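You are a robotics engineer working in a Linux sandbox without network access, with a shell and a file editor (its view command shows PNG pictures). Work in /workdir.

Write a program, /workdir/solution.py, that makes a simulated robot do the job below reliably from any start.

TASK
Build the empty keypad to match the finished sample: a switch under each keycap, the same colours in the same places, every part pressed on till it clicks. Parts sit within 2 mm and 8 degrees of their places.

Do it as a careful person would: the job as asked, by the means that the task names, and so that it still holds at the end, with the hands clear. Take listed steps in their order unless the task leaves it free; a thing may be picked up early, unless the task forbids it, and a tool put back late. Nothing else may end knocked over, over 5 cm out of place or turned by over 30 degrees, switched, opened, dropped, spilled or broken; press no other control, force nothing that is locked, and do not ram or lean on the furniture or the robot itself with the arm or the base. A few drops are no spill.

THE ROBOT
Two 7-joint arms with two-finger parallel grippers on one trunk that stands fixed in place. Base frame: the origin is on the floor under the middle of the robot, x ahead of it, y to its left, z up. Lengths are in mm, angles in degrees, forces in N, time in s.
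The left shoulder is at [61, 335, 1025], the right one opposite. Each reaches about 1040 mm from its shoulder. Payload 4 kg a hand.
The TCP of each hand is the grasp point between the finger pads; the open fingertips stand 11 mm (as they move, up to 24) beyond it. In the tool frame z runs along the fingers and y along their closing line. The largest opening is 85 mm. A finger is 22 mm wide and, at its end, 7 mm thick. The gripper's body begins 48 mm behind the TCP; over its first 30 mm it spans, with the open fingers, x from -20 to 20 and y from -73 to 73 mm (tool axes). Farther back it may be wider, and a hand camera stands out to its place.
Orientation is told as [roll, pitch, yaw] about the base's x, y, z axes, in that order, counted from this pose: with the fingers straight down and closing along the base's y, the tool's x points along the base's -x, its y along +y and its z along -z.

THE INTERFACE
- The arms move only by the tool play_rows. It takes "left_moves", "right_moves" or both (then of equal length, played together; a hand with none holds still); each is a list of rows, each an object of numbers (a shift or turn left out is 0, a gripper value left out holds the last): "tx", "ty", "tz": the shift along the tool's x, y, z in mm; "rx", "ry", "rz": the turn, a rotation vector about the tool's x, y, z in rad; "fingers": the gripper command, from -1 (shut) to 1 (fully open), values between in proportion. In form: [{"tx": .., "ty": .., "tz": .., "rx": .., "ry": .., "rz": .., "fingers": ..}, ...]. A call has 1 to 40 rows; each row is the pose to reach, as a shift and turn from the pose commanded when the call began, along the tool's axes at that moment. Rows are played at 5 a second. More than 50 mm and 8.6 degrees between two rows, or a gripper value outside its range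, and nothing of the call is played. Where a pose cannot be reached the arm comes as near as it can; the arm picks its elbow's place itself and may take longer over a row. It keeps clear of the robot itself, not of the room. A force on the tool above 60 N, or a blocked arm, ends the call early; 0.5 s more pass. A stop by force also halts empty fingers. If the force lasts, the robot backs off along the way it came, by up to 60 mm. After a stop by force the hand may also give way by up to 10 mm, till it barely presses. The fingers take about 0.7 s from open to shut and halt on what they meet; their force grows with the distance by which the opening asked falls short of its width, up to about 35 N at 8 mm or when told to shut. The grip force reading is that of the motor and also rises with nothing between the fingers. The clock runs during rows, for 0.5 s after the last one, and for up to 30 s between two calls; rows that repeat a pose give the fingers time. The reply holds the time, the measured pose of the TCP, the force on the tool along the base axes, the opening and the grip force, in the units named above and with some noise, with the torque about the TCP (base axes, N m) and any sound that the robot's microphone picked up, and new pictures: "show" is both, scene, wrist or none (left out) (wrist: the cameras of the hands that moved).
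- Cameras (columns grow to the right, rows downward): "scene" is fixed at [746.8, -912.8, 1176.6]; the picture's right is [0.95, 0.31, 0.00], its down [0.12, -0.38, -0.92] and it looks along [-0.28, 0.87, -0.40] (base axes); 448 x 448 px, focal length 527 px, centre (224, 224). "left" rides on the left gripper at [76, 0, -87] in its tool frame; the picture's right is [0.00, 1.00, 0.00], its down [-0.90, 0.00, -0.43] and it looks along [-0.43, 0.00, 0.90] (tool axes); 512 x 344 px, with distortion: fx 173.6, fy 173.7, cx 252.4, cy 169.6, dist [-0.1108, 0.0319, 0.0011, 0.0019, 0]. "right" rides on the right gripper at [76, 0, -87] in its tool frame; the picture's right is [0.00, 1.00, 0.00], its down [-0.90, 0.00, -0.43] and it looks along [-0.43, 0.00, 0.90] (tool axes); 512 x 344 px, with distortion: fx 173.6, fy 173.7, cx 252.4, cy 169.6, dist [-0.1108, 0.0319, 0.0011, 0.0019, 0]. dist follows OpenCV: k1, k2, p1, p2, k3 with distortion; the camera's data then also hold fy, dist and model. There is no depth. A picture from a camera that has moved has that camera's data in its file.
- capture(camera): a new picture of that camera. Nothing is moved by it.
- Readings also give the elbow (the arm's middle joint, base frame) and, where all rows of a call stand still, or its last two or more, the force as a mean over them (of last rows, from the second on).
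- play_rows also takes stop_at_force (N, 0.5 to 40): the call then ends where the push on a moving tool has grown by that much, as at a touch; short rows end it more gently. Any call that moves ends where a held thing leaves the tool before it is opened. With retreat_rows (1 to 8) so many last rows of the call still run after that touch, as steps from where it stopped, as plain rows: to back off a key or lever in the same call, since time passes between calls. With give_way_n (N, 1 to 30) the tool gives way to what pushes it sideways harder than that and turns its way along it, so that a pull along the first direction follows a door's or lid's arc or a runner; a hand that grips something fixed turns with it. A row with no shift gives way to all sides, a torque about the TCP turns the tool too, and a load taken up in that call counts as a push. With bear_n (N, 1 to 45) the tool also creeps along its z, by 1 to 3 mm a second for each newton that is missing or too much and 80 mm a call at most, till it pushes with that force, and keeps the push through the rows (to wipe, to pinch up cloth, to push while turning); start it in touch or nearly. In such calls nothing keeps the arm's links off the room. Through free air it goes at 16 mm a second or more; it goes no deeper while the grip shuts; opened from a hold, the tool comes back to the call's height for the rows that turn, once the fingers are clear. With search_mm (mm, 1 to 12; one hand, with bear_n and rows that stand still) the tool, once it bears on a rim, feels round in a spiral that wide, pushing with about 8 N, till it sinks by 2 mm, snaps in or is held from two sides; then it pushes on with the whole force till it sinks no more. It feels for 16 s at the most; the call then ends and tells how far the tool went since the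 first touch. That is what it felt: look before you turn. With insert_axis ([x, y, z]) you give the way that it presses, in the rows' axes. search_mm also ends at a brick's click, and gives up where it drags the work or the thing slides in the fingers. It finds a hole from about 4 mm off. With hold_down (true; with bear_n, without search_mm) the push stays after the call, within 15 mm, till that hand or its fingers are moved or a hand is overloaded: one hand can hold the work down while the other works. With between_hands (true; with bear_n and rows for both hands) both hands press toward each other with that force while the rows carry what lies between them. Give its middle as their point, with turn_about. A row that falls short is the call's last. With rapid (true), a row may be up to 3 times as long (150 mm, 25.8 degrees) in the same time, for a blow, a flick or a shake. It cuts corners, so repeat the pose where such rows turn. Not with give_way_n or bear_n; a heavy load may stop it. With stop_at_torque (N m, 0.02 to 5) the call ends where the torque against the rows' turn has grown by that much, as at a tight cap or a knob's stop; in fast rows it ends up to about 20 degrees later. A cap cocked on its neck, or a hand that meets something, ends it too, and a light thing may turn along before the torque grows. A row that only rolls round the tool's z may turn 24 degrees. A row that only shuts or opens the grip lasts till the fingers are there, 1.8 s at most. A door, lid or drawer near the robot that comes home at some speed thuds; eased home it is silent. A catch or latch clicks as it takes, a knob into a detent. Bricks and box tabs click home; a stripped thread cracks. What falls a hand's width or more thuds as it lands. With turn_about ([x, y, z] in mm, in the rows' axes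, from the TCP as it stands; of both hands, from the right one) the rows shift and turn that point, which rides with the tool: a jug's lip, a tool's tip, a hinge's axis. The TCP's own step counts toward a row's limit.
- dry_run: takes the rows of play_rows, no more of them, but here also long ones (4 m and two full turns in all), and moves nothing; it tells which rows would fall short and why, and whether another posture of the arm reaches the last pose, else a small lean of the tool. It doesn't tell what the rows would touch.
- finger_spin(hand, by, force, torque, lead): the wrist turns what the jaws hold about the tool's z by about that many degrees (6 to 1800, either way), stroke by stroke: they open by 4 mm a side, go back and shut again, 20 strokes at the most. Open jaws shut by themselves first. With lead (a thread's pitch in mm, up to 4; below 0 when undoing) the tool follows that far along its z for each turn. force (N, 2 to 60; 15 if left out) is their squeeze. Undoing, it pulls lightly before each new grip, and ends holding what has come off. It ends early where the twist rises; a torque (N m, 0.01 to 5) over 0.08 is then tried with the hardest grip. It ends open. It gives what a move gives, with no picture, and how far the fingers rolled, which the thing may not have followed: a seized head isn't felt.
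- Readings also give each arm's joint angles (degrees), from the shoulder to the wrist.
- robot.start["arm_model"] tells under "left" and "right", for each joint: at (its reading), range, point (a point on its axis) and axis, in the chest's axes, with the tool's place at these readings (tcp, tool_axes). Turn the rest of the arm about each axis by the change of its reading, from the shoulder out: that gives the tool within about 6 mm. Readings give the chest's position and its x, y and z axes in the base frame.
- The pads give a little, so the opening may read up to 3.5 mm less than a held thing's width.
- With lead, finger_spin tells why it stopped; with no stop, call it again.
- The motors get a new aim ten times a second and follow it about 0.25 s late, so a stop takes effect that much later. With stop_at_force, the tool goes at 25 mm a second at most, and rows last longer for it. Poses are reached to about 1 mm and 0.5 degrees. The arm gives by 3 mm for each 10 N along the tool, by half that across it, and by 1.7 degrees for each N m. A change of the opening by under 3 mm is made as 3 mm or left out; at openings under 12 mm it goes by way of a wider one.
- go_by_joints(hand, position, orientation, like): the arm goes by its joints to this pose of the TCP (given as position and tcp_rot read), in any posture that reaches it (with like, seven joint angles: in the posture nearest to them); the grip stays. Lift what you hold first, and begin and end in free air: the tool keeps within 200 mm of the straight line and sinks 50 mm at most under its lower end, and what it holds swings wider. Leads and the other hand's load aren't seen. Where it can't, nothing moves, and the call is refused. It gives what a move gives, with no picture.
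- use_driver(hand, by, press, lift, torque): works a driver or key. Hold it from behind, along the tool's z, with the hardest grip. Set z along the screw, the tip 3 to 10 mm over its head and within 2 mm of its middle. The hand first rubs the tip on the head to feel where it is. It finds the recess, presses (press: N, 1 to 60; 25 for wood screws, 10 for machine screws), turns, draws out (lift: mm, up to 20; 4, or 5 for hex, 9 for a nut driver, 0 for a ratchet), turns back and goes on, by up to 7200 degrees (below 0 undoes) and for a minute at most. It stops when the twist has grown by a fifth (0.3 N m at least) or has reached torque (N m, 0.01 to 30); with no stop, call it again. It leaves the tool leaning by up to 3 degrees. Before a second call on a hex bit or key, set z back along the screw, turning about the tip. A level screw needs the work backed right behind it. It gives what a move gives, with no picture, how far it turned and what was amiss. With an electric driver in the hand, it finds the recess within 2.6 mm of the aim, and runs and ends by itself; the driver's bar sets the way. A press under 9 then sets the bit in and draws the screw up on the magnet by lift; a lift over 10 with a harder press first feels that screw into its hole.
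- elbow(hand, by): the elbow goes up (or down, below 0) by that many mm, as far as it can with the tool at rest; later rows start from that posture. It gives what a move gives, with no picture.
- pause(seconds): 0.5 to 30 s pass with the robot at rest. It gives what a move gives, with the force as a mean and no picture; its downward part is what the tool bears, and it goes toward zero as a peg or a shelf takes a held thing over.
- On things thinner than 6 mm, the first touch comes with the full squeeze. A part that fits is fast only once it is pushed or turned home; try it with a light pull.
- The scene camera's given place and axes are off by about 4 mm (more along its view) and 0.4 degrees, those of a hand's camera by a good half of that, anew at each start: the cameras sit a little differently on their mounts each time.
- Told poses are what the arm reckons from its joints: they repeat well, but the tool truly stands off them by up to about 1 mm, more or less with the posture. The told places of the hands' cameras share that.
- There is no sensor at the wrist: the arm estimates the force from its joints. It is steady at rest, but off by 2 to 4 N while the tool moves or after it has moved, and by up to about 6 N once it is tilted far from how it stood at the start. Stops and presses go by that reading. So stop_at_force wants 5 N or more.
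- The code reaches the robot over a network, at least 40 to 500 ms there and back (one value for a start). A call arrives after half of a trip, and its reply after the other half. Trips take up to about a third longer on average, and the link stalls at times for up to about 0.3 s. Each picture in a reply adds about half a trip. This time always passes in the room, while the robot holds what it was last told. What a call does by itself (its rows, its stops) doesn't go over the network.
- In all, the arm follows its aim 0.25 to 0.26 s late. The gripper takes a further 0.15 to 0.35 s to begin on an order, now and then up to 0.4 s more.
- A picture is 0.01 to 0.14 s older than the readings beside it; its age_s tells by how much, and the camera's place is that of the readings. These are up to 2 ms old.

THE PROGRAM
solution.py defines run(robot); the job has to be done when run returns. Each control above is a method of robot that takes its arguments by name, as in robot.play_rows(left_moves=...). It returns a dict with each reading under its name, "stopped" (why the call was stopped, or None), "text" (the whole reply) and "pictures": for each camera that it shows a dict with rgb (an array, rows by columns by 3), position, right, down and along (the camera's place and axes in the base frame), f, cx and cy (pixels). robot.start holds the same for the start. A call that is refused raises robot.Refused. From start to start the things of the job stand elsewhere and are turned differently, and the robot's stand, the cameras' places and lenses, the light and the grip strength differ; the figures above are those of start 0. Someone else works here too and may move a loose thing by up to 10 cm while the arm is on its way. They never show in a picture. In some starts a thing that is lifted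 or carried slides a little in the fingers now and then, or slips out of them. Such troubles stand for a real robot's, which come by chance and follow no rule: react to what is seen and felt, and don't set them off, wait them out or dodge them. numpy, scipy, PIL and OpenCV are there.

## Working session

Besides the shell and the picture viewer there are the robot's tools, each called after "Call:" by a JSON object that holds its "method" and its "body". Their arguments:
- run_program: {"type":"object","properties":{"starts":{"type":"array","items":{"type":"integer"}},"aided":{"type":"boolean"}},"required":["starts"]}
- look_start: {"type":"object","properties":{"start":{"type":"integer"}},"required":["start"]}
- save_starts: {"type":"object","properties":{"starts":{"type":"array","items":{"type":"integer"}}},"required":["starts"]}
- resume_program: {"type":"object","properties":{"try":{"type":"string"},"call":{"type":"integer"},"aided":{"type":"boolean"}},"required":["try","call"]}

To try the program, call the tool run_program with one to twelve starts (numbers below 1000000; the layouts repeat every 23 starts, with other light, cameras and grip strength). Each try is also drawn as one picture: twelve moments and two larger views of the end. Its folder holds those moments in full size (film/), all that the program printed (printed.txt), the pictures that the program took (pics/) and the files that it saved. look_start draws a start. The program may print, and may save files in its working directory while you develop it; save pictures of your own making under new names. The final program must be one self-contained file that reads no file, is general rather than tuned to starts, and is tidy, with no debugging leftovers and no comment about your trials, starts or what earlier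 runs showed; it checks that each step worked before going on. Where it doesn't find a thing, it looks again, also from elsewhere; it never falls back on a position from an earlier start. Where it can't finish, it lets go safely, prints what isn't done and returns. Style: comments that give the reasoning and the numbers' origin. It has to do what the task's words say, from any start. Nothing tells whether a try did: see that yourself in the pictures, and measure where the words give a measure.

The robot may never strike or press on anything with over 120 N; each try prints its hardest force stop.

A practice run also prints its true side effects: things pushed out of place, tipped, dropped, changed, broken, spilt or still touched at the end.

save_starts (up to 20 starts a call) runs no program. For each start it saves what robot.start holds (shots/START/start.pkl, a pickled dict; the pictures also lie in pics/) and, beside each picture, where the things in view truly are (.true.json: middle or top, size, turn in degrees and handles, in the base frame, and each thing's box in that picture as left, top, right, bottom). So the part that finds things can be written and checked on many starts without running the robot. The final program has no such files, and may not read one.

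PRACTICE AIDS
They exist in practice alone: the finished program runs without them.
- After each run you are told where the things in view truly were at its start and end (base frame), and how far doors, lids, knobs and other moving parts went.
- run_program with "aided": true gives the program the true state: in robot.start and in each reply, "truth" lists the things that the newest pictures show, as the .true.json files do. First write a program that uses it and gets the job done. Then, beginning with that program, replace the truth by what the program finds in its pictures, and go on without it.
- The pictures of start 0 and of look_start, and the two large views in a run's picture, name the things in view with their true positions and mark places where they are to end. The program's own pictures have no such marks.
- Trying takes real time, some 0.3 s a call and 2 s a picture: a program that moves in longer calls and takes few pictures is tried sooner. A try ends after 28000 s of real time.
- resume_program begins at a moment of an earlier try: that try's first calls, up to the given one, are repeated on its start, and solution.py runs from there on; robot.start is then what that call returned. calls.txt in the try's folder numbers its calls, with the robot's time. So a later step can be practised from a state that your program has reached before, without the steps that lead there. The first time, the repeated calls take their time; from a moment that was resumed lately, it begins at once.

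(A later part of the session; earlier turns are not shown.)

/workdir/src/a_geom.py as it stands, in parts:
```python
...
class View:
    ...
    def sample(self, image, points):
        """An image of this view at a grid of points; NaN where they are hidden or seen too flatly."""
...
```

```bash
cd /workdir; cat > brief.sh <<'E'
grep -v "bear\|touch\|time wall\|held \[\|   place \|snap" runs/$1/exp.txt | sed 's/err.*call/call/; s/ sample.*call/ call/; s/the commanded pose.*//' | awk '/^   (switch|cap|knob)/{o=""; n=split($0,a,"[()]"); for(i=2;i<=n;i+=2){split(a[i],b," "); m=b[length(b)]; if(a[i]~/ t/||m>0.27) o=o" ("a[i]")"}; printf " |%s %d%s", substr($1,1,1), n/2, o; if($1=="knob") print ""; next} /^pick .* t0 /{last=$0; next} /picked/{next} /^survey/{printf "%s",$0; next} /^!!/{if($0~/has been|test drop/){next}; if(last!="")print last} {last=""; print}' | cut -c1-170
E
sh brief.sh 020_start25
```

```text
survey 0 pad [749.73 -94.8    0.03] call 42 |s 8 |c 8 |k 2 (641,169 0.29)
pick switch [740.98 149.14] 29 t0 right cost 2 az 29 lean 45 open 27 call 42 pic 18
!! Setback: the right hand didn't get to [741. 149. 812.]: out of reach
survey 1 pad [749.44 -94.85  -0.03] call 73 |s 8 |c 8 |k 2 (622,128 0.30)
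   put down [660. -68. 750.] yaw 60 tilt 0
DROP switch [ 707.83 -104.51  812.  ] lean 15 call 176
survey 2 pad [748.72 -95.4    0.55] call 205 |s 4 |c 8 |k 2
STRAY [ 709.5 -104.   774. ] pic 67
   rough [ 709.5 -104.   764. ] left 0.0 15 32.8
   got 15.2
   put down [660. -68. 750.] yaw -60 tilt 0
survey 3 pad [748.5  -95.15   0.72] call 272 |s 5 |c 8 |k 2 (641,169 t90 0.35)
   put down [660. -68. 750.] yaw -60 tilt 0
   put down [660. -68. 750.] yaw -60 tilt 0
   put down [660. -68. 750.] yaw -60 tilt 0
pick switch [660. -68.] -60 t0 left cost 1 az -60 lean 45 open 27 call 428 pic 97
!! Setback: the left hand didn't get to [ 726. -107.  812.]: out of reach
   put down [660. -68. 750.] yaw -90 tilt 0
survey 4 pad [745.8  -94.74   1.05] call 481 |s 2 |c 8 |k 2 (622,128 0.29)
DROP switch [ 702.66 -128.85  812.  ] lean 45 call 514
survey 5 pad [746.14 -95.42   1.19] call 541 |s 1 (680,-120 t90 0.16) |c 8 |k 2
pick switch [ 679.8  -120.01] 342 t90 left cost 143 az -18 lean 15 open 21 call 541 pic 128
!! Setback: the left hand didn't get to [ 676. -120.  752.]: stopped in row 6 (left hand): the force on the tool changed by as much as was asked; 
survey 6 pad [746.11 -95.13   1.15] call 575 |s 1 (680,-120 t90 0.22) |c 8 |k 2 (640,170 0.37)
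pick switch [ 679.95 -119.8 ] -18 t90 right cost 174 az -18 lean 15 open 21 call 575 pic 141
!! Setback: a switch is no longer where it was
survey 7 pad [746.02 -94.66   1.02] call 605 |s 1 (680,-120 t90 0.18) |c 8 |k 2 (622,128 0.31)
   rough [ 679.89 -119.79  754.  ] left -15.0 30 32.8
   got 15.6
   put down [624. -80. 750.] yaw -60 tilt 0
survey 8 pad [746.09 -95.15   1.17] call 644 |s 1 (625,-80 t90 0.12) |c 8 |k 2
pick switch [624.91 -79.58] 298 t90 left cost 12 az -62 lean 0 open 27 call 644 pic 166
   put down [624. -80. 750.] yaw -60 tilt 0
survey 9 pad [746.08 -94.93   1.19] call 683 |s 1 |c 8 |k 2 (640,171 0.38)
DROP knob [ 709.48 -123.95  812.  ] lean 30 call 733
survey 10 pad [745.51 -94.72   0.86] call 762 |s 0 |c 8 |k 0
STRAY [ 693. -122.  762.] pic 210
   rough [ 693. -122.  752.] left 0.0 60 32.8
   got 20.5
   put down [660. -68. 750.] yaw -60 tilt 0
!! Setback: the keypads' keys are not seen well enough
survey 12 pad [745.22 -94.37   0.8 ] call 857 |s 0 |c 8 |k 0
STRAY [663.  -66.5 762. ] pic 246
   rough [663.  -66.5 748. ] left -45.0 45 32.8
   got 20.7
   put down [648. -68. 750.] yaw -90 tilt 0
survey 13 pad [745.45 -94.89   0.83] call 924 |s 0 |c 8 |k 0
STRAY [649.5 -63.5 756. ] pic 270
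   rough [649.5 -63.5 748. ] right 60.0 45 32.8
   got 25.3
   put down [636. -68. 750.] yaw 90 tilt 0
survey 14 pad [745.47 -95.42   0.81] call 991 |s 0 |c 8 |k 1 (638,-72 t90 0.43)
pick knob [638.35 -72.05] 297 t90 right cost 10 az 117 lean 45 open 33 call 991 pic 282
   put down [624. -80. 750.] yaw 270 tilt 0
survey 15 pad [ 745.88 -120.16    1.  ] call 1030 |s 0 |c 8 |k 1 (624,-76 t180 0.27)
pick knob [623.58 -75.69] 2 t180 left cost 2 az -43 lean 60 open 33 call 1030 pic 295
   put down [624. -80. 750.] yaw 240 tilt 90
survey 16 pad [745.42 -95.11   0.81] call 1069 |s 0 |c 8 |k 0
STRAY [628.5 -80.  762. ] pic 320
   rough [628.5 -80.  748. ] left -45.0 45 32.8
   got 16.1
   put down [624. -80. 750.] yaw -60 tilt 0
survey 17 pad [745.66 -95.41   0.84] call 1136 |s 0 |c 8 |k 1 (624,-80 t90 0.44)
pick knob [624.47 -80.12] 212 t90 right cost 5 az 32 lean 45 open 33 call 1136 pic 332
   put down [624. -80. 750.] yaw 270 tilt 0
survey 18 pad [ 745.79 -120.17    1.03] call 1175 |s 0 |c 8 |k 1 (624,-76 0.28)
pick knob [624.19 -76.27] 2 t0 right cost 0 az 47 lean 45 open 33 call 1175 pic 345
!! Setback: a knob went on but would not click
survey 19 pad [745.53 -90.61  -0.19] call 1240 |s 0 |c 8 |k 1 (727,-226 t180 0.21)
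pick knob [ 727.13 -225.8 ] 1 t180 right cost 2 az 46 lean 60 open 33 call 1240 pic 360
!! Setback: a knob is no longer where it was
survey 20 pad [745.61 -90.84  -0.23] call 1270 |s 0 |c 8 |k 1 (728,-225 t180 0.17)
pick knob [ 727.58 -225.44] 5 t180 right cost 3 az 35 lean 60 open 33 call 1270 pic 373
!! Setback: a knob is no longer where it was
survey 21 pad [745.57 -90.64  -0.19] call 1300 |s 0 |c 8 |k 1 (727,-225 t180 0.18)
pick knob [ 727.26 -225.42] -1 t180 right cost 4 az 44 lean 45 open 33 call 1300 pic 386
   put down [ 660. -164.  750.] yaw 270 tilt 90
survey 22 pad [745.56 -90.62  -0.17] call 1339 |s 0 |c 8 |k 1 (667,-161 t90 0.42)
pick knob [ 667.43 -160.83] 271 t90 right cost 19 az 91 lean 60 open 27 call 1339 pic 399
   put down [ 648. -164.  750.] yaw 90 tilt 0
survey 23 pad [745.71 -91.04  -0.24] call 1378 |s 0 |c 8 |k 1
DROP cap [ 729.33 -157.11  812.  ] lean 15 call 1441
survey 24 pad [745.76 -90.91  -0.07] call 1470 |s 0 |c 6 |k 0
pick cap [ 657.7  -117.32] 54 t0 right cost 0 az 54 lean 45 open 30 call 1510 pic 440
!! Setback: a cap is no longer where it was
survey 25 pad [745.53 -90.68  -0.16] call 1541 |s 0 |c 4 |k 0
DROP cap [727.16 -43.16 812.  ] lean 45 call 1594
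survey 26 pad [745.05 -91.71   0.47] call 1623 |s 0 |c 2 |k 0
pick cap [779.72  15.65] -2 t0 right cost 6 az -2 lean 45 open 30 call 1643 pic 475
!! Done: every part clicked into its place.
```

```bash
cd /workdir && ls && wc -l src/* && cat mk.sh brief.sh && sh brief.sh 020_start28 | cut -c1-220 | tail -60
```

```text
__pycache__
brief.sh
dev.py
e1.py
e2.py
e3.py
e4.py
ed.py
fit0.py
g.npy
lib0.py
main.py
mk.sh
pics
runs
shots
solution.py
src
src_v1
src_v2
start0
t_a.py
t_b.py
t_cls.py
t_dim.py
t_f.py
t_h.py
t_i.py
t_k.py
t_kin.py
t_m.py
t_mask.py
t_mos.py
t_pad.py
t_pad2.py
t_s.py
util.py
v
x_drop.py
x_right.py
x_sw.py
x_tip.py
  146 src/a_geom.py
  312 src/b_find.py
  207 src/b_fit.py
  167 src/c_arm.py
  492 src/d_job.py
   71 src/z_dev.py
 1395 total
cd /workdir
if [ "$1" = final ]; then cat src/a_geom.py src/b_fit.py src/b_find.py src/c_arm.py src/d_job.py > solution.py
else cat src/a_geom.py src/b_fit.py src/b_find.py src/c_arm.py src/d_job.py src/z_dev.py $1 > solution.py; fi
python3 -m py_compile solution.py
grep -v "bear\|touch\|time wall\|held \[\|   place \|snap" runs/$1/exp.txt | sed 's/err.*call/call/; s/ sample.*call/ call/; s/the commanded pose.*//' | awk '/^   (switch|cap|knob)/{o=""; n=split($0,a,"[()]"); for(i=2;i<=n;i+=2){split(a[i],b," "); m=b[length(b)]; if(a[i]~/ t/||m>0.27) o=o" ("a[i]")"}; printf " |%s %d%s", substr($1,1,1), n/2, o; if($1=="knob") print ""; next} /^pick .* t0 /{last=$0; next} /picked/{next} /^survey/{printf "%s",$0; next} /^!!/{if($0~/has been|test drop/){next}; if(last!="")print last} {last=""; print}' | cut -c1-170
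survey 0 pad [700.88  56.99  -0.08] call 42 |s 8 |c 8 |k 2
DROP switch [702.91 109.28 812.  ] lean 15 call 111
survey 1 pad [700.85  56.89  -0.2 ] call 138 |s 5 (575,227 t90 0.16) |c 8 (628,-191 t180 0.13) |k 2
   put down [540.  88. 750.] yaw 60 tilt 0
   put down [612.  16. 750.] yaw 60 tilt 0
   put down [564. 160. 750.] yaw -60 tilt 0
pick switch [574.65 226.9 ] 155 t90 left cost 10 az -25 lean 30 open 27 call 313 pic 59
   put down [564. 160. 750.] yaw 120 tilt 0
survey 2 pad [698.51  56.38   0.75] call 350 |s 1 |c 8 |k 2
DROP switch [703.72  68.66 812.  ] lean 45 call 357
survey 3 pad [698.76  57.12   0.75] call 386 |s 0 |c 8 |k 2
STRAY [703.5  82.  774. ] pic 97
   rough [703.5  82.  764. ] left 0.0 60 32.8
   got 17.3
   put down [612.  16. 750.] yaw -30 tilt 0
survey 4 pad [698.68  56.62   0.81] call 453 |s 1 (610,17 t90 0.10) |c 8 |k 2
pick switch [610.36  17.46] 98 t90 left cost 11 az -82 lean 30 open 27 call 453 pic 109
   put down [600.  16. 750.] yaw 240 tilt 0
survey 5 pad [698.46  56.87   0.73] call 492 |s 1 |c 8 |k 2
   put down [612.  16. 750.] yaw 60 tilt 0
DROP knob [660.57 -13.47 812.  ] lean 30 call 582
!! Setback: the two keypads are not to be seen
!! Setback: the two keypads are not to be seen
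!! Setback: the two keypads are not to be seen
!! Setback: the two keypads are not to be seen
!! Not done: the cap at place 1, the cap at place 2, the cap at place 3, the cap at place 4, the cap at place 5, the cap at place 6, the cap at place 7, the cap at place 
```

```bash
cd /workdir && cat src/a_geom.py src/b_fit.py
```

```text
import cv2
import numpy as np
from scipy.optimize import least_squares, linear_sum_assignment
from scipy.spatial.transform import Rotation

UP = np.array([0.0, 0.0, 1.0])
FINGERS_DOWN = np.diag([-1.0, 1.0, -1.0])       # tool axes at roll = pitch = yaw = 0


def turn(yaw):
    """Rotation about the vertical."""
    c, s = np.cos(np.radians(yaw)), np.sin(np.radians(yaw))
    return np.array([[c, -s, 0], [s, c, 0], [0, 0, 1.0]])


def spin(vector):
    """Rotation by a rotation vector given in degrees."""
    return cv2.Rodrigues(np.radians(np.asarray(vector, float)))[0]


def heading(azimuth):
    return turn(azimuth)[:, 0]


def spin_of(rotation):
    return np.degrees(Rotation.from_matrix(rotation).as_rotvec())


def wrap(angle, period=360):
    return (angle + period / 2) % period - period / 2


def leaning(azimuth, lean):
    """Tool axes with the fingers leaning out along the azimuth and the camera on top."""
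    c, s = np.cos(np.radians(lean)), np.sin(np.radians(lean))
    return turn(azimuth) @ np.array([[c, 0, s], [0, -1, 0], [s, 0, -c]])


def fingertip(width):
    """How far the tips stand beyond the TCP: 11 mm when open, 23.5 mm when shut (57 mm links)."""
    return 23.5 - 57 + np.sqrt(57 ** 2 - (width / 2 - 6) ** 2)


# The lowest corner of the leaning pads (22 mm wide), midway between them. Parts are gripped
# there, so all targets of the hand are given for this point.
NIB = np.array([-11.0, 0.0, 23.5])


def gripper_blocks(width):
    """The gripper as convex blocks of 8 corners each, in the tool frame."""
    h, tip = width / 2, fingertip(width)

    def block(near, far):
        # near, far: (z, half size in x, inner y, outer y) of the block's two end faces
        return [[sx * x, y, z] for z, x, y0, y1 in (near, far) for sx in (-1, 1) for y in (y0, y1)]

    side = np.array([
        block((tip, 11, h, h + 7), (tip - 38, 11, h, h + 7)),                       # pad
        block((tip - 15, 9, h + 6, h + 15), (tip - 46, 14, h + 3, h + 23)),         # its carrier
        block((tip - 41, 19.5, h + 3, h + 21), (-82, 19.5, 5, 24)),                 # inner link
        block((tip - 49, 11, h + 20, h + 42), (-78, 20, 45, 73))], float)           # outer link
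    body = np.array([block((-56, 20, -22, 22), (-78, 38, -40, 40)),
                     block((-78, 38, -40, 40), (-200, 46, -46, 46))], float)
    return np.concatenate([side, side * [1, -1, 1], body])


class View:
    """A hand camera's picture, with the pose of the tool that took it."""

    def __init__(self, picture, tool_at, tool_axes, width, mount_error):
        self.rgb = np.asarray(picture["rgb"], np.float32)
        self.tool_at, self.tool_axes, self.width = tool_at, tool_axes, width
        self.focal = np.array([picture["f"], picture.get("fy", picture["f"])])
        self.centre = np.array([picture["cx"], picture["cy"]]) - 0.5   # pixel i spans i to i + 1
        self.dist = np.array(picture.get("dist", np.zeros(5)), float)
        self.told_at = np.array(picture["position"], float)
        self.told_axes = Rotation.from_matrix(np.column_stack(
            [picture["right"], picture["down"], picture["along"]])).as_matrix()
        self.correct(mount_error)
        self._clear = None
        logs = np.log(self.rgb[::4, ::4] + 12).reshape(-1, 3)
        warmth = logs[:, 0] - logs[:, 2]
        self.wood = np.median(logs[(warmth > 0.2) & (warmth < 0.9)], 0)

    def tint(self, colours):
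        """Log colour over that of the bench's wood, which takes out exposure and colour cast."""
        return np.log(colours + 12) - self.wood

    def correct(self, mount_error):
        """Apply the mount's error: shift (mm) and turn (degrees) in the camera's own axes."""
        self.at = self.told_at + self.told_axes @ mount_error[:3]
        self.axes = self.told_axes @ spin(mount_error[3:])

    def project(self, points):
        q = (np.asarray(points, float) - self.at) @ self.axes
        depth = np.maximum(q[..., 2], 1e-3)
        x, y = q[..., 0] / depth, q[..., 1] / depth
        k1, k2, p1, p2, k3 = self.dist
        r2 = np.minimum(x * x + y * y, 9)       # the lens model holds only inside the picture
        g = 1 + r2 * (k1 + r2 * (k2 + r2 * k3))
        return np.stack([x * g + 2 * p1 * x * y + p2 * (r2 + 2 * x * x),
                         y * g + p1 * (r2 + 2 * y * y) + 2 * p2 * x * y], -1) * self.focal + self.centre

    def on_level(self, pixels, z):
        """The points at height z that these pixels show."""
        lens = np.array([[self.focal[0], 0, self.centre[0]], [0, self.focal[1], self.centre[1]], [0, 0, 1]])
        flat = cv2.undistortPointsIter(np.asarray(pixels, float).reshape(-1, 1, 2), lens, self.dist, None, None,
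                                       (cv2.TERM_CRITERIA_COUNT, 30, 0))[:, 0]
        rays = np.column_stack([flat, np.ones(len(flat))]) @ self.axes.T
        return (self.at + rays * ((z - self.at[2]) / rays[:, 2:])).reshape(*pixels.shape[:-1], 3)

    def sample(self, image, points):
        """An image of this view at a grid of points; NaN where they are hidden or seen too flatly."""
        offset = self.at - points
        steep = np.hypot(offset[..., 0], offset[..., 1]) < 1.2 * offset[..., 2]     # up to 50 degrees' slant
        flat = np.full((*steep.shape, 2), -9, np.float32)
        flat[steep] = self.project(points[steep])
        values = cv2.remap(image, flat, None, cv2.INTER_LINEAR, borderMode=cv2.BORDER_REPLICATE)
        clear = cv2.erode(np.uint8(self.clear()), np.ones((7, 7), np.uint8))
        values[cv2.remap(clear, flat, None, cv2.INTER_NEAREST) == 0] = np.nan
        return values

    def slant(self, point):
        """Angle between the vertical and the line of sight to a point."""
        offset = self.at - point
        return np.degrees(np.arctan2(np.hypot(*offset[:2]), offset[2]))

    def from_tool(self, points):
        return self.tool_at + np.asarray(points) @ self.tool_axes.T

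    def clear(self):
        """Mask of the pixels that the gripper doesn't cover."""
        if self._clear is None:
            covered = np.zeros(self.rgb.shape[:2], np.uint8)
            share = np.linspace(0, 1, 5)[:, None, None]
            for block in gripper_blocks(self.width)[:-1]:
                # In short slices, as the lens bends long edges.
                rings = self.project(self.from_tool(block[:4] + share * (block[4:] - block[:4])))
                for a, b in zip(rings, rings[1:]):
                    hull = cv2.convexHull(np.round(np.vstack([a, b]).clip(-2000, 2000)).astype(np.int32))
                    cv2.fillConvexPoly(covered, hull, 1)
            if self.width < 25:                 # a part between the fingers
                cv2.circle(covered, np.round(self.project(self.from_tool(NIB))).astype(int).tolist(), 17, 1, -1)
            covered[275:] = 1                   # the palm fills the picture's lower edge
            self._clear = cv2.dilate(covered, np.ones((3, 3), np.uint8)) == 0
        return self._clear


# ---------------------------------------------------------------------------- the parts

def ring(width, z, sides=4):
    """Corners of a square, or of a polygon that stands for a circle."""
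    angles = (np.arange(sides) + 0.5) * 2 * np.pi / sides
    radius = width / np.sqrt(2) if sides == 4 else width / 2 * 1.01
    return np.column_stack([radius * np.cos(angles), radius * np.sin(angles), np.full(sides, float(z))])


# Each kind is a pile of convex solids, each a list of rings (width, height over the foot).
# The sizes were measured in calibrated close-ups and with the fingers.
SOLIDS = {
    "switch": [[ring(13.6, 0), ring(13.6, 5)],          # black base that enters the socket
               [ring(15.2, 5), ring(14.8, 11)],         # white housing
               [ring(6.8, 11), ring(6.8, 11.2)],        # red slider
               [ring(2.6, 11.2), ring(2.6, 15.3)]],     # stem
    "cap": [[ring(18, 0), ring(17.6, 3), ring(15, 11)]],
    "knob": [[ring(20, 0, 16), ring(20, 17, 16)]],
}
HOLES = {"switch": [], "cap": [[ring(4, -0.1), ring(4, 0)]], "knob": [[ring(5.5, -0.1), ring(5.5, 0)]]}   # from below
MIDDLE = {"switch": 5.5, "cap": 5.5, "knob": 8.5}       # height of the body's middle
# The tilts at which a part can rest, from its shape: upright, on its side, and on its head.
TILTS = {"switch": (0, 90, 145), "cap": (0, 104, 180), "knob": (0, 90, 180)}
SOCKET_WIDTH, SOCKET_DEPTH = 14.7, 5.0
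SEAT = {"socket": 0.0, "switch": -5.0, "cap": 7.0, "knob": 2.0}     # a fitted part's foot over the plate
TABLE = 750.0                                           # the bench's height
PLATE_Z = TABLE + 18                                    # top of the empty keypad
SAMPLE_Z = PLATE_Z + 6                                  # of the sample, which stands on a card
SAMPLE_TOP = SAMPLE_Z + 18                              # of the sample's caps
GREY = np.array([-0.2, 0, 0.45])                        # tint of white and grey things
BLUR = 0.8                                              # px; a mean of the cameras' sharpness

# Places on a keypad, from the middle of its keys: two rows 42 mm apart, keys every 25 mm,
# and the knobs' shafts at the end towards -y.
KEYS = np.array([[x, y, 0] for y in (37.5, 12.5, -12.5, -37.5) for x in (21.0, -21.0)])
SHAFTS = np.array([[21.0, -70.0, 0], [-21.0, -70.0, 0]])
PLACES = np.vstack([KEYS, SHAFTS])
PLATE = np.array([[-44.5, -91.5], [44.5, 58.5]])
CARD = np.array([[-75, -97], [50, 64]])


# ---------------------------------------------------------------------------- fitting shapes
# A shape is drawn face by face into a patch of the picture. The faces' colours are solved for,
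# so light and shade don't matter, and the pose is the one that leaves the least unexplained.

def coverage(polygons, pixels):
    """Share of each (blurred) pixel inside each convex polygon; none for one that faces away."""
    edges = np.concatenate([polygons[:, 1:], polygons[:, :1]], 1) - polygons
    facing = (polygons[..., 0] * edges[..., 1] - polygons[..., 1] * edges[..., 0]).sum(1) < 0     # runs clockwise
    normals = edges[facing, :, ::-1] * [1, -1] / (np.hypot(*edges[facing].T).T[..., None] + 1e-9)
    inside = normals @ pixels.T - (normals * polygons[facing]).sum(2, keepdims=True)
    if polygons.shape[1] != 4:
        inside = inside.min(1, keepdims=True)
    sides = np.tanh(np.float32(inside * (0.85 / BLUR)))         # close to a Gaussian edge, from -1 to 1
    shares = np.zeros((len(polygons), len(pixels)))
    if polygons.shape[1] == 4:
        shares[facing] = np.maximum(sides[:, 0] + sides[:, 2], 0) * np.maximum(sides[:, 1] + sides[:, 3], 0) / 4
    else:
        shares[facing] = (sides[:, 0] + 1) / 2
    return shares


def draw_solids(view, solids, pixels, in_front=0):
    """Per solid (rings in the base frame): what is seen of each of its faces.

    Nearer solids hide farther ones, and the first in_front of them hide all others."""
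    unhidden = np.ones(len(pixels))
    drawn = [None] * len(solids)
    for k in sorted(range(len(solids)),
                    key=lambda k: (k >= in_front) * np.linalg.norm(solids[k].mean((0, 1)) - view.at)):
        flat = view.project(solids[k])
        after = np.concatenate([flat[:, 1:], flat[:, :1]], 1)
        walls = np.stack([flat[:-1], after[:-1], after[1:], flat[1:]], 2).reshape(-1, 4, 2)
        faces = np.vstack([coverage(np.array([flat[0][::-1], flat[-1]]), pixels), coverage(walls, pixels)])
        faces /= np.maximum(faces.sum(0), 1)
        drawn[k] = faces * unhidden
        unhidden = unhidden * (1 - faces.sum(0))
    return drawn


def resting(kind, tilt):
    """A part's solids with its top tilted towards +x; the origin is on the ground under its middle."""
    solids = [(np.array(rings) - MIDDLE[kind] * UP) @ spin([0, tilt, 0]).T
              for rings in SOLIDS[kind] + (HOLES[kind] if tilt else [])]
    return [solid - min(other[..., 2].min() for other in solids) * UP for solid in solids]


SHAPES = {(kind, tilt): resting(kind, tilt) for kind in SOLIDS for tilt in TILTS[kind]}


def place_solids(kind, tilt, foot, axes):
    return [solid @ axes.T + foot for solid in SHAPES[kind, tilt]]


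def corners(solids):
    return np.vstack([solid.reshape(-1, 3) for solid in solids])


def draw_part(view, kind, tilt, foot, axes, pixels):
    if kind != "socket":
        return draw_solids(view, place_solids(kind, tilt, foot, axes), pixels)
    rims = np.array([ring(SOCKET_WIDTH, 0), ring(SOCKET_WIDTH, -SOCKET_DEPTH)]) @ axes.T + foot
    mouth, floor = coverage(view.project(rims), pixels)
    floor = np.minimum(mouth, floor)
    return [np.array([floor, mouth - floor])]


class Patch:
    """The pixels round some points of the room that the gripper leaves clear."""

    def __init__(self, view, points, margin, masked=True):
        flat = view.project(points).reshape(-1, 2).clip(-100, 700)
        mask = np.zeros(np.add(view.rgb.shape[:2], 40), np.uint8)
        cv2.fillConvexPoly(mask, cv2.convexHull(np.round(flat + 20).astype(np.int32)), 1)
        mask = cv2.dilate(mask, cv2.getStructuringElement(cv2.MORPH_ELLIPSE, (2 * margin + 1,) * 2))
        rows, columns = np.nonzero(mask[20:-20, 20:-20] & (view.clear() if masked else True))
        self.seen = len(rows) / max(mask.sum(), 1)
        self.pixels = np.column_stack([columns, rows]).astype(float)
        self.rgb = view.rgb[rows, columns].astype(float)
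        if len(rows) > 30:
            # Shadows and highlights change brightness, not hue, so brightness counts for less.
            grey = self.rgb.mean(0) / np.linalg.norm(self.rgb.mean(0))
            self.colours = self.rgb - 0.7 * np.outer(self.rgb @ grey, grey)
            u, v = ((self.pixels - self.pixels.mean(0)) / self.pixels.std(0).max()).T
            self.ground = np.array([np.ones_like(u), u, v, u * u, u * v, v * v])

    def unexplained(self, drawn):
        """Residual after the best colours: one per solid, with a shade per face and a slope."""
        free = [self.ground[:3]] + [faces.sum(0, keepdims=True) for faces in drawn]
        body = max(free[1:], key=np.sum, default=self.ground[:1] * 0)
        tied = [self.ground[3:] * 0.05, body * self.ground[1:3] * 0.3] + drawn
        tied += [faces[:2].sum(0) * self.ground[1:] for faces in drawn if len(faces) > 16]   # a knob's highlight
        basis = np.vstack(free + tied)
        # Tying the faces to their solid's colour keeps a thin face from soaking up a shift.
        ties = np.full(len(basis), 2.0)
        ties[:2 + len(free)] = 0.02
        weights = np.linalg.solve(basis @ basis.T + np.diag(ties), basis @ self.colours)
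        return np.r_[self.colours - basis.T @ weights, np.sqrt(ties)[:, None] * weights].ravel()

    def fit(self, draw, guess):
        """Best parameters for draw(parameters), and the share of the patch's contrast left over."""
        found = least_squares(lambda x: self.unexplained(draw(guess + x - 100)), np.full(len(guess), 100.0),
                              method="lm", diff_step=5e-4, xtol=2e-4, ftol=2e-3, max_nfev=40)
        return guess + found.x - 100, 2 * found.cost / (np.sum(self.unexplained([]) ** 2) + 1e-6)


class Sighting:
    """A resting part (or a socket) fitted in one picture.

    With its yaw given, the fit begins at the foot; else it searches some 7 mm round it."""

    def __init__(self, view, kind, foot, yaw=None, tilt=0):
        self.view, self.foot, self.yaw = view, np.array(foot, float), yaw
        self.in_view, self.misfit = False, 1.0
        for attempt in range(3):
            if self.yaw is None:
                patch = Patch(view, np.vstack([ring(22, 0, 16), ring(21, 14, 16)]) + self.foot, 4)
                yaws = range(0, 360, 30) if tilt % 180 else (0,) if kind == "knob" else (0, 30, 60)
                starts = [np.r_[self.foot[:2] + offset[:2], yaw] for offset in [0 * UP, *ring(7, 0, 6)] for yaw in yaws]
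            else:
                outline = ring(SOCKET_WIDTH, 0) if kind == "socket" else corners(SHAPES[kind, tilt])
                patch = Patch(view, outline @ turn(self.yaw).T + self.foot, 3)
                starts = [np.r_[self.foot[:2], self.yaw]]
            if patch.seen < 0.75 or len(patch.pixels) <= 30:
                self.misfit = 1.0
                return

            def draw(x):
                return draw_part(view, kind, tilt, np.array([x[0], x[1], foot[2]]), turn(x[2]), patch.pixels)

            starts.sort(key=lambda start: np.sum(patch.unexplained(draw(start)) ** 2))
            best, self.misfit = min((patch.fit(draw, start) for start in starts[:2]), key=lambda found: found[1])
            centred = len(starts) == 1 and np.linalg.norm(best[:2] - self.foot[:2]) < 1.5
            self.foot[:2], self.yaw, self.in_view = best[:2], best[2], True
            if centred or self.misfit > 0.7:    # else the patch is cut anew, closely round the part
                break
        if np.linalg.norm(self.foot - foot) > 12:
            self.misfit = 1.0
        self.patch, self.drawn = patch, draw(best)

    def tint(self, solid=0):
        """Median tint of one of the solids, counted from the foot; the hole comes last."""
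        share = self.drawn[solid].sum(0)
        return self.view.tint(np.median(self.patch.rgb[share >= 0.85 * share.max()], 0))


def finger_solids(view, sideways):
    """The two pads, for drawing in front of a held part."""
    tip, h = fingertip(view.width), view.width / 2
    return [view.from_tool([[[x, y + sideways, z] for y, z in ((y1, tip), (y0, tip), (y0, tip - 38), (y1, tip - 38))]
                            for x in (-11, 11)]) for y0, y1 in ((h, h + 7), (-h - 7, -h))]


def fit_held(view, kind, foot, axes):
    """Where a held part's foot is, searching level from the expected place; and the misfit."""
    across = view.tool_axes[:, 1]
    ahead = np.cross(UP, across)
    patch = Patch(view, corners(place_solids(kind, 0, foot, axes)) + ahead * [[[-3]], [[3]]], 3, masked=False)

    def draw(x):
        solids = place_solids(kind, 0, foot + x[0] * ahead + x[1] * across, axes)
        return draw_solids(view, finger_solids(view, x[1]) + solids, patch.pixels, in_front=2)

    found, misfit = min((patch.fit(draw, np.array([start, 0.0])) for start in (-2.5, 0, 2.5)), key=lambda f: f[1])
    return foot + found[0] * ahead + found[1] * across, misfit
```

```bash
cd /workdir && cat src/b_find.py
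```

```text
# ---------------------------------------------------------------------------- finding things

CELL = 1.5                                      # mm per pixel of the maps of the bench
MAP_X, MAP_Y = np.arange(420, 930, CELL), np.arange(-620, 620, CELL)
MAP_GRID = np.stack(np.meshgrid(MAP_X, MAP_Y, indexing="ij"), -1)


def level(z):
    return np.dstack([MAP_GRID, np.full(MAP_GRID.shape[:2], z)])


def bench_map(views, z):
    """Top view at height z, as tints; NaN where nothing was seen.

    The median over the views drops glare and the hand's shadow, which move with the camera."""
    layers = np.sort([view.sample(view.tint(view.rgb), level(z)) for view in views], 0)     # NaN sorts last
    count = np.isfinite(layers).sum(0, keepdims=True)
    middle = [np.take_along_axis(layers, np.maximum(k, 0), 0)[0] for k in ((count - 1) // 2, count // 2)]
    return (middle[0] + middle[1]) / 2


def tint_at(tints, point):
    """Median tint of a map within 4 mm of a point."""
    return np.nanmedian(tints[np.linalg.norm(MAP_GRID - point[:2], axis=2) < 4], 0)


def tint_gap(a, b):
    """How unlike two tints are. Hue counts most, as shade and glare change the brightness."""
    gap = np.asarray(a) - b
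    brightness = gap.mean(-1)
    return np.hypot(np.linalg.norm(gap - brightness[..., None], axis=-1), 0.35 * brightness)


def blueness(tints):
    """0 for wood, about 0.5 for white or grey things, more for the blue-grey plates."""
    return tints[..., 2] - tints[..., 0]


def beyond(corners, pose, points):
    """How far points lie outside a rectangle that is given in a keypad's frame."""
    local = (points - pose[:2]) @ turn(pose[2])[:2, :2]
    return np.maximum(local - corners.max(0), corners.min(0) - local).max(-1)


def find_keypads(views, last=None):
    """Rough poses (x, y, yaw) of the sample and of the keypad to build; None if not both are seen.

    With their last poses given, each is sought near its own, as they come to look alike."""
    plate_map, cap_map = bench_map(views, PLATE_Z + 2), bench_map(views, SAMPLE_TOP - 3)
    plate = np.clip((blueness(plate_map) - 0.25) / 0.35, 0, 1)
    green = np.clip((plate_map[..., 1] - plate_map[..., 0] - 0.35) / 0.25, 0, 1)    # the board in a socket
    vivid = np.clip((np.ptp(cap_map - GREY, axis=2) - 0.6) / 0.4, 0, 1)             # coloured caps
    plate, green, vivid = (np.nan_to_num(m).astype(np.float32) for m in (plate, green, vivid))
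    reach = np.arange(-76, 77) * CELL
    grid = np.stack(np.meshgrid(reach, reach, indexing="ij"), -1)
    poses = []
    for k, feature in enumerate((vivid, green if last is None else np.maximum(green, vivid))):
        own = np.ones(plate.shape, np.float32)
        for other in poses or (last or [])[1:]:
            own[beyond(PLATE, other, MAP_GRID) < 5] = 0
        barred = np.linalg.norm(MAP_GRID - last[k][:2], axis=2) > 130 if last else own == 0
        best = (0.3, None)                      # a keypad scores 0.5 or more, other things under 0.3
        for yaw in np.arange(-180, 180, 3) if last is None else last[k][2] + np.arange(-45, 46, 3):
            outside = beyond(PLATE, np.array([0, 0, yaw]), grid)
            local = grid @ turn(yaw)[:2, :2]
            to_key = np.maximum(*(np.abs(local[..., i, None] - np.unique(KEYS[:, i])).min(2) for i in (0, 1)))
            keys, between = to_key < 6, (to_key > 11) & (outside < -2)
            border = (outside > 4) & (outside < 12)
            # The keys tell which keypad it is; the plate's outline tells where its knobs' end is.
            score = cv2.filter2D(feature * own, -1, np.float32(keys / keys.sum() - between / between.sum()))
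            score += cv2.filter2D(plate * own, -1, np.float32(between / between.sum() - border / border.sum())) / 2
            score[barred] = 0
            at = np.unravel_index(score.argmax(), score.shape)
            if score[at] > best[0]:
                best = (score[at], np.array([*MAP_GRID[at], yaw], float))
        if best[1] is None:
            return None
        poses.append(best[1])
    return poses


def on_pad(pose, local, z=PLATE_Z):
    """A place on a keypad's plate, in the base frame."""
    return np.asarray(local) @ turn(pose[2]).T + [pose[0], pose[1], z]


def sight_keys(view, pose, built, z):
    """Fit whatever each key in view now shows. Gives {key: sighting}, good and bad."""
    sightings = {}
    for key, place in enumerate(on_pad(pose, KEYS, z)):
        kind = built[key] or "socket"
        if view.slant(place) < 48:
            sighting = Sighting(view, kind, place + SEAT[kind] * UP, pose[2])
            if sighting.in_view:
                sightings[key] = sighting
    return sightings


def locate_pad(view, pose, built, z=PLATE_Z, near=None, tolerance=1.2):
    """The keypad's pose from one picture, truest near a point; the keys that agree; how many don't."""
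    for attempt in range(3):
        seen = sight_keys(view, pose, built, z)
        good = [key for key in seen if seen[key].misfit < 0.45]
        if len(good) < 2:
            return pose, {}, len(seen)
        feet = np.array([seen[key].foot for key in good])[:, :2]
        weights = 1 / np.hypot(1, np.linalg.norm(feet - (view.at if near is None else near)[:2], axis=1) / 45)

        def misses(x):
            return on_pad(x, KEYS[good])[:, :2] - feet

        before = pose
        pose = least_squares(lambda x: np.r_[(misses(x) * weights[:, None]).ravel(), 0.05 * (x[2] - before[2])],
                             pose, loss="soft_l1", f_scale=0.2).x
        if np.linalg.norm(pose - before) < 1.5:     # else the fits began too far off: do them again
            break
    agreed = {key: seen[key] for key, miss in zip(good, misses(pose)) if np.linalg.norm(miss) < tolerance}
    return pose, agreed, len(seen) - len(agreed)


def confirm_pad(views, rough, built, z):
    """A keypad's pose from the shapes of its keys; None if too few of them are found.

    The rows repeat, so a rough pose may be a whole key off: the one that explains most keys wins."""
    views = sorted(views, key=lambda view: view.slant(on_pad(rough, [0, 0, 0], z)))[:4]
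    best = (4, None)
    for shift in (0, -25, 25):
        guess = np.r_[on_pad(rough, [0, shift, 0])[:2], rough[2]]
        found = [locate_pad(view, guess, built, z, tolerance=2.5) for view in views]
        count = len({key for pose, agreed, others in found for key in agreed})
        if count > best[0]:
            best = (count, max(found, key=lambda one: len(one[1]))[0])
    return best[1]


def calibrate(views, pose):
    """Mount errors of the hand cameras and the empty keypad's pose, from its sockets in all views.

    views: {hand: its views}. Gives None if a camera saw too few sockets."""
    errors = {hand: np.zeros(6) for hand in views}
    for attempt in range(2):                    # the second round finds sockets that the first missed
        marks = []
        for hand, own in views.items():
            for view in own:
                agreed = locate_pad(view, pose, [None] * len(KEYS))[1]
                if len(agreed) >= 4:
                    marks.append((hand, view, list(agreed), view.project([s.foot for s in agreed.values()])))

        def misses(x):
            errors.update(zip(views, x[3:].reshape(-1, 6)))
            # Mounts are off by about 3 mm and 0.3 degrees; the fits by about 0.2 px.
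            gaps = [x[3:] / np.tile([3, 3, 3, 0.3, 0.3, 0.3], len(views))]
            for hand, view, keys, pixels in marks:
                view.correct(errors[hand])
                gaps.append((view.project(on_pad(x, KEYS[keys])) - pixels).ravel() / 0.2)
            return np.concatenate(gaps)

        found = least_squares(misses, np.concatenate([pose, *errors.values()]), loss="soft_l1").x
        misses(found)
        pose = found[:3]
        for hand, own in views.items():
            for view in own:
                view.correct(errors[hand])
    if min(sum(mark[0] == hand for mark in marks) for hand in views) < 3:
        return None
    return pose, errors


def disc(radius):
    """A round mask for the maps; the radius in mm."""
    steps = np.arange(-int(radius / CELL), int(radius / CELL) + 1) * CELL
    return np.uint8(np.hypot(steps, steps[:, None]) <= radius)


def unlike_wood(tints):
    """From 0 for bare wood to 1; grain and glare stay under 0.6."""
    return np.clip(np.nan_to_num(tint_gap(tints, 0), nan=1) / 0.35, 0, 1).astype(np.float32)


def disc_mean(image, radius):
    return cv2.filter2D(np.float32(image), -1, np.float32(disc(radius)) / disc(radius).sum())


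def spots(tints, sample, pad):
    """Cells where a map shows a part-sized patch that is unlike the wood round it, the clearest first."""
    odd = unlike_wood(tints)
    keypads = (beyond(CARD, sample, MAP_GRID) < 3) | (beyond(PLATE, pad, MAP_GRID) < 3)
    odd[keypads] = 1
    score = disc_mean(cv2.morphologyEx(odd, cv2.MORPH_TOPHAT, disc(18)) * ~keypads, 8)      # without large things
    peaks = (score == cv2.dilate(score, disc(13))) & (score > 0.33)     # parts score over 0.5, glare under 0.25
    return sorted(zip(*np.nonzero(peaks)), key=lambda cell: -score[cell])


def room_map(tints, parts):
    """Each cell's distance from the bench's edge and from all that stands on it, but for these parts."""
    taken = cv2.morphologyEx(np.uint8(unlike_wood(tints) > 0.6), cv2.MORPH_OPEN, disc(3))
    for part in parts:
        taken[np.linalg.norm(MAP_GRID - part.foot[:2], axis=2) < 20] = 0
    return cv2.distanceTransform(1 - taken, cv2.DIST_L2, 5) * CELL


class Part:
    """A loose part; if it is tilted, its top points along its yaw."""

    def __init__(self, kind, foot, yaw=0.0, tilt=0, tint=GREY, misfit=0.0, places=()):
        self.kind, self.foot, self.yaw, self.tilt, self.tint, self.misfit = kind, foot, yaw, tilt, tint, misfit
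        self.places = places                    # where it may go

    def outline(self):
        return corners(place_solids(self.kind, self.tilt, self.foot, turn(self.yaw)))


def coloured_right(sightings, kind, tilt):
    """The fit is blind to colours, but a switch's solids fit any square thing and a hole any glint."""
    def step(solid, other):
        return np.mean([s.tint(solid) - s.tint(other) for s in sightings], 0)

    if kind == "switch" and tilt:
        return step(1, 0).mean() > 0.4          # the housing is brighter than the base
    if kind == "switch":
        return step(2, 1) @ [1, -1, 0] > 0.12   # the slider is redder than the housing
    return (kind, tilt) != ("knob", 180) or step(0, 1).mean() > 0.25


def fit_part(views, kind, tilt, foot):
    """A part of this kind and tilt, fitted in views that come steepest first; None if it doesn't fit."""
    lead = Sighting(views[0], kind, foot, tilt=tilt)
    if 0.2 < lead.misfit and len(views) > 1:
        lead = min(lead, Sighting(views[1], kind, foot, tilt=tilt), key=lambda s: s.misfit)
    if lead.misfit > 0.5:
        return None
    # The two ends of a tipped part differ most in slanting views.
    seen = min(([Sighting(view, kind, lead.foot, lead.yaw + half, tilt) for view in views]
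                for half in ((0, 180) if tilt % 180 else (0,))), key=lambda seen: sum(s.misfit for s in seen))
    seen = [s for s in seen[:3] if s.in_view and s.misfit < 1]
    if not seen or not coloured_right(seen, kind, tilt):
        return None
    weights = [np.cos(np.radians(s.view.slant(foot))) ** 3 for s in seen]
    feet = np.array([s.foot for s in seen])
    # Views agree on the place only if the shape's height is right.
    misfit = np.average([s.misfit for s in seen], weights=weights) + 0.03 * feet.std(0).sum()
    misfit += 0.1 * (len(views[:3]) - len(seen))
    if kind == "knob":                          # with its facets it has more freedom to fit other things
        misfit += 0.02 if tilt == 180 else 0.05
    return Part(kind, np.average(feet, 0, weights), min(seen, key=lambda s: s.misfit).yaw, tilt,
                np.median([s.tint() for s in seen], 0), misfit)


def identify(views, foot, shapes, limit, again=True):
    """The part of one of these shapes that rests near this place, or None."""
    views = [view for view in sorted(views, key=lambda view: view.slant(foot))
             if view.slant(foot) < 55 and Patch(view, ring(22, 5) + foot, 4).seen > 0.9][:5]
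    found = []
    for kind, tilt in sorted(shapes, key=lambda shape: shape[1] % 180):
        if not views or (tilt % 180 and any(part.misfit < 0.12 for part in found)):
            break
        found += filter(None, [fit_part(views if tilt % 180 else views[:3], kind, tilt, foot)])
    part = min(found, key=lambda part: part.misfit, default=None)
    if part and again and part.misfit > 0.2 and np.linalg.norm(part.foot - foot) > 3:
        return identify(views, part.foot, shapes, limit, again=False)
    return part if part and part.misfit + 0.1 * (len(views) == 1) < limit else None


def find_parts(views, cells, kinds, room):
    """The parts at these cells of the map, the best fits first; room is the first look's, or None.

    Upright parts leave a misfit of up to 0.28, a lying knob up to 0.43; other things 0.35 or more
    as an upright part, but less as a tipped one. So that is sought only where the bench was bare."""
    parts, tried = [], []
    for cell in cells:
        foot = level(TABLE)[cell]
        if all(np.linalg.norm(foot - other) > 10 for other in tried):
            bare = room is not None and room[cell] > 6
            shapes = [(kind, tilt) for kind, tilt in SHAPES if kind in kinds and (bare or not tilt)]
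            parts += filter(None, [identify(views, foot, shapes, 0.46 if bare else 0.34)])
            tried.append(foot)
    parts.sort(key=lambda part: part.misfit)
    return [part for k, part in enumerate(parts)
            if all(np.linalg.norm(part.foot - other.foot) > 10 for other in parts[:k])]


def change(then, now, moves, known):
    """Per pixel, from 0 to 1: whether it shows something new; NaN on the known outlines.

    then and now are views from one place; moves are the keypads' poses then and now."""
    points = now.on_level(np.indices(now.rgb.shape[1::-1]).T, PLATE_Z)
    gaps = []
    for before, after in moves:
        origins = on_pad(before, (points - on_pad(after, 0 * UP)) @ turn(after[2]))
        gaps.append(tint_gap(now.tint(now.rgb), then.sample(then.tint(then.rgb), origins)))
    mask = np.zeros(now.rgb.shape[:2], np.uint8)
    for outline in known:
        cv2.fillConvexPoly(mask, cv2.convexHull(np.int32(now.project(outline).clip(-999, 999).round())), 1)
    new = np.clip((np.min(gaps, 0) - 0.1) / 0.15, 0, 1)         # shadows make gaps of up to 0.2
    return np.where(cv2.dilate(mask, np.ones((3, 3), np.uint8)), np.nan, new).astype(np.float32)


def find_stray(views, changes, keypads):
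    """The middle of a new part-sized thing: the point that looks changed from all sides. Or None."""
    best = (0.3, None)                          # a part scores over 0.45, shadows under 0.2
    for z in TABLE + np.arange(6, 56, 3):
        layers = np.array([view.sample(image, level(z)) for view, image in zip(views, changes)])
        # The 1 discounts what only one view shows.
        score = disc_mean(np.nansum(layers, 0), 10) / (disc_mean(np.isfinite(layers).sum(0), 10) + 1)
        for pose, top in zip(keypads, (SAMPLE_Z, PLATE_Z)):
            score[(beyond(PLATE, pose, MAP_GRID) < 0) & (z < top + 4)] = 0
        cell = np.unravel_index(score.argmax(), score.shape)
        if score[cell] > best[0]:
            best = (score[cell], level(z)[cell])
    return best[1]
```

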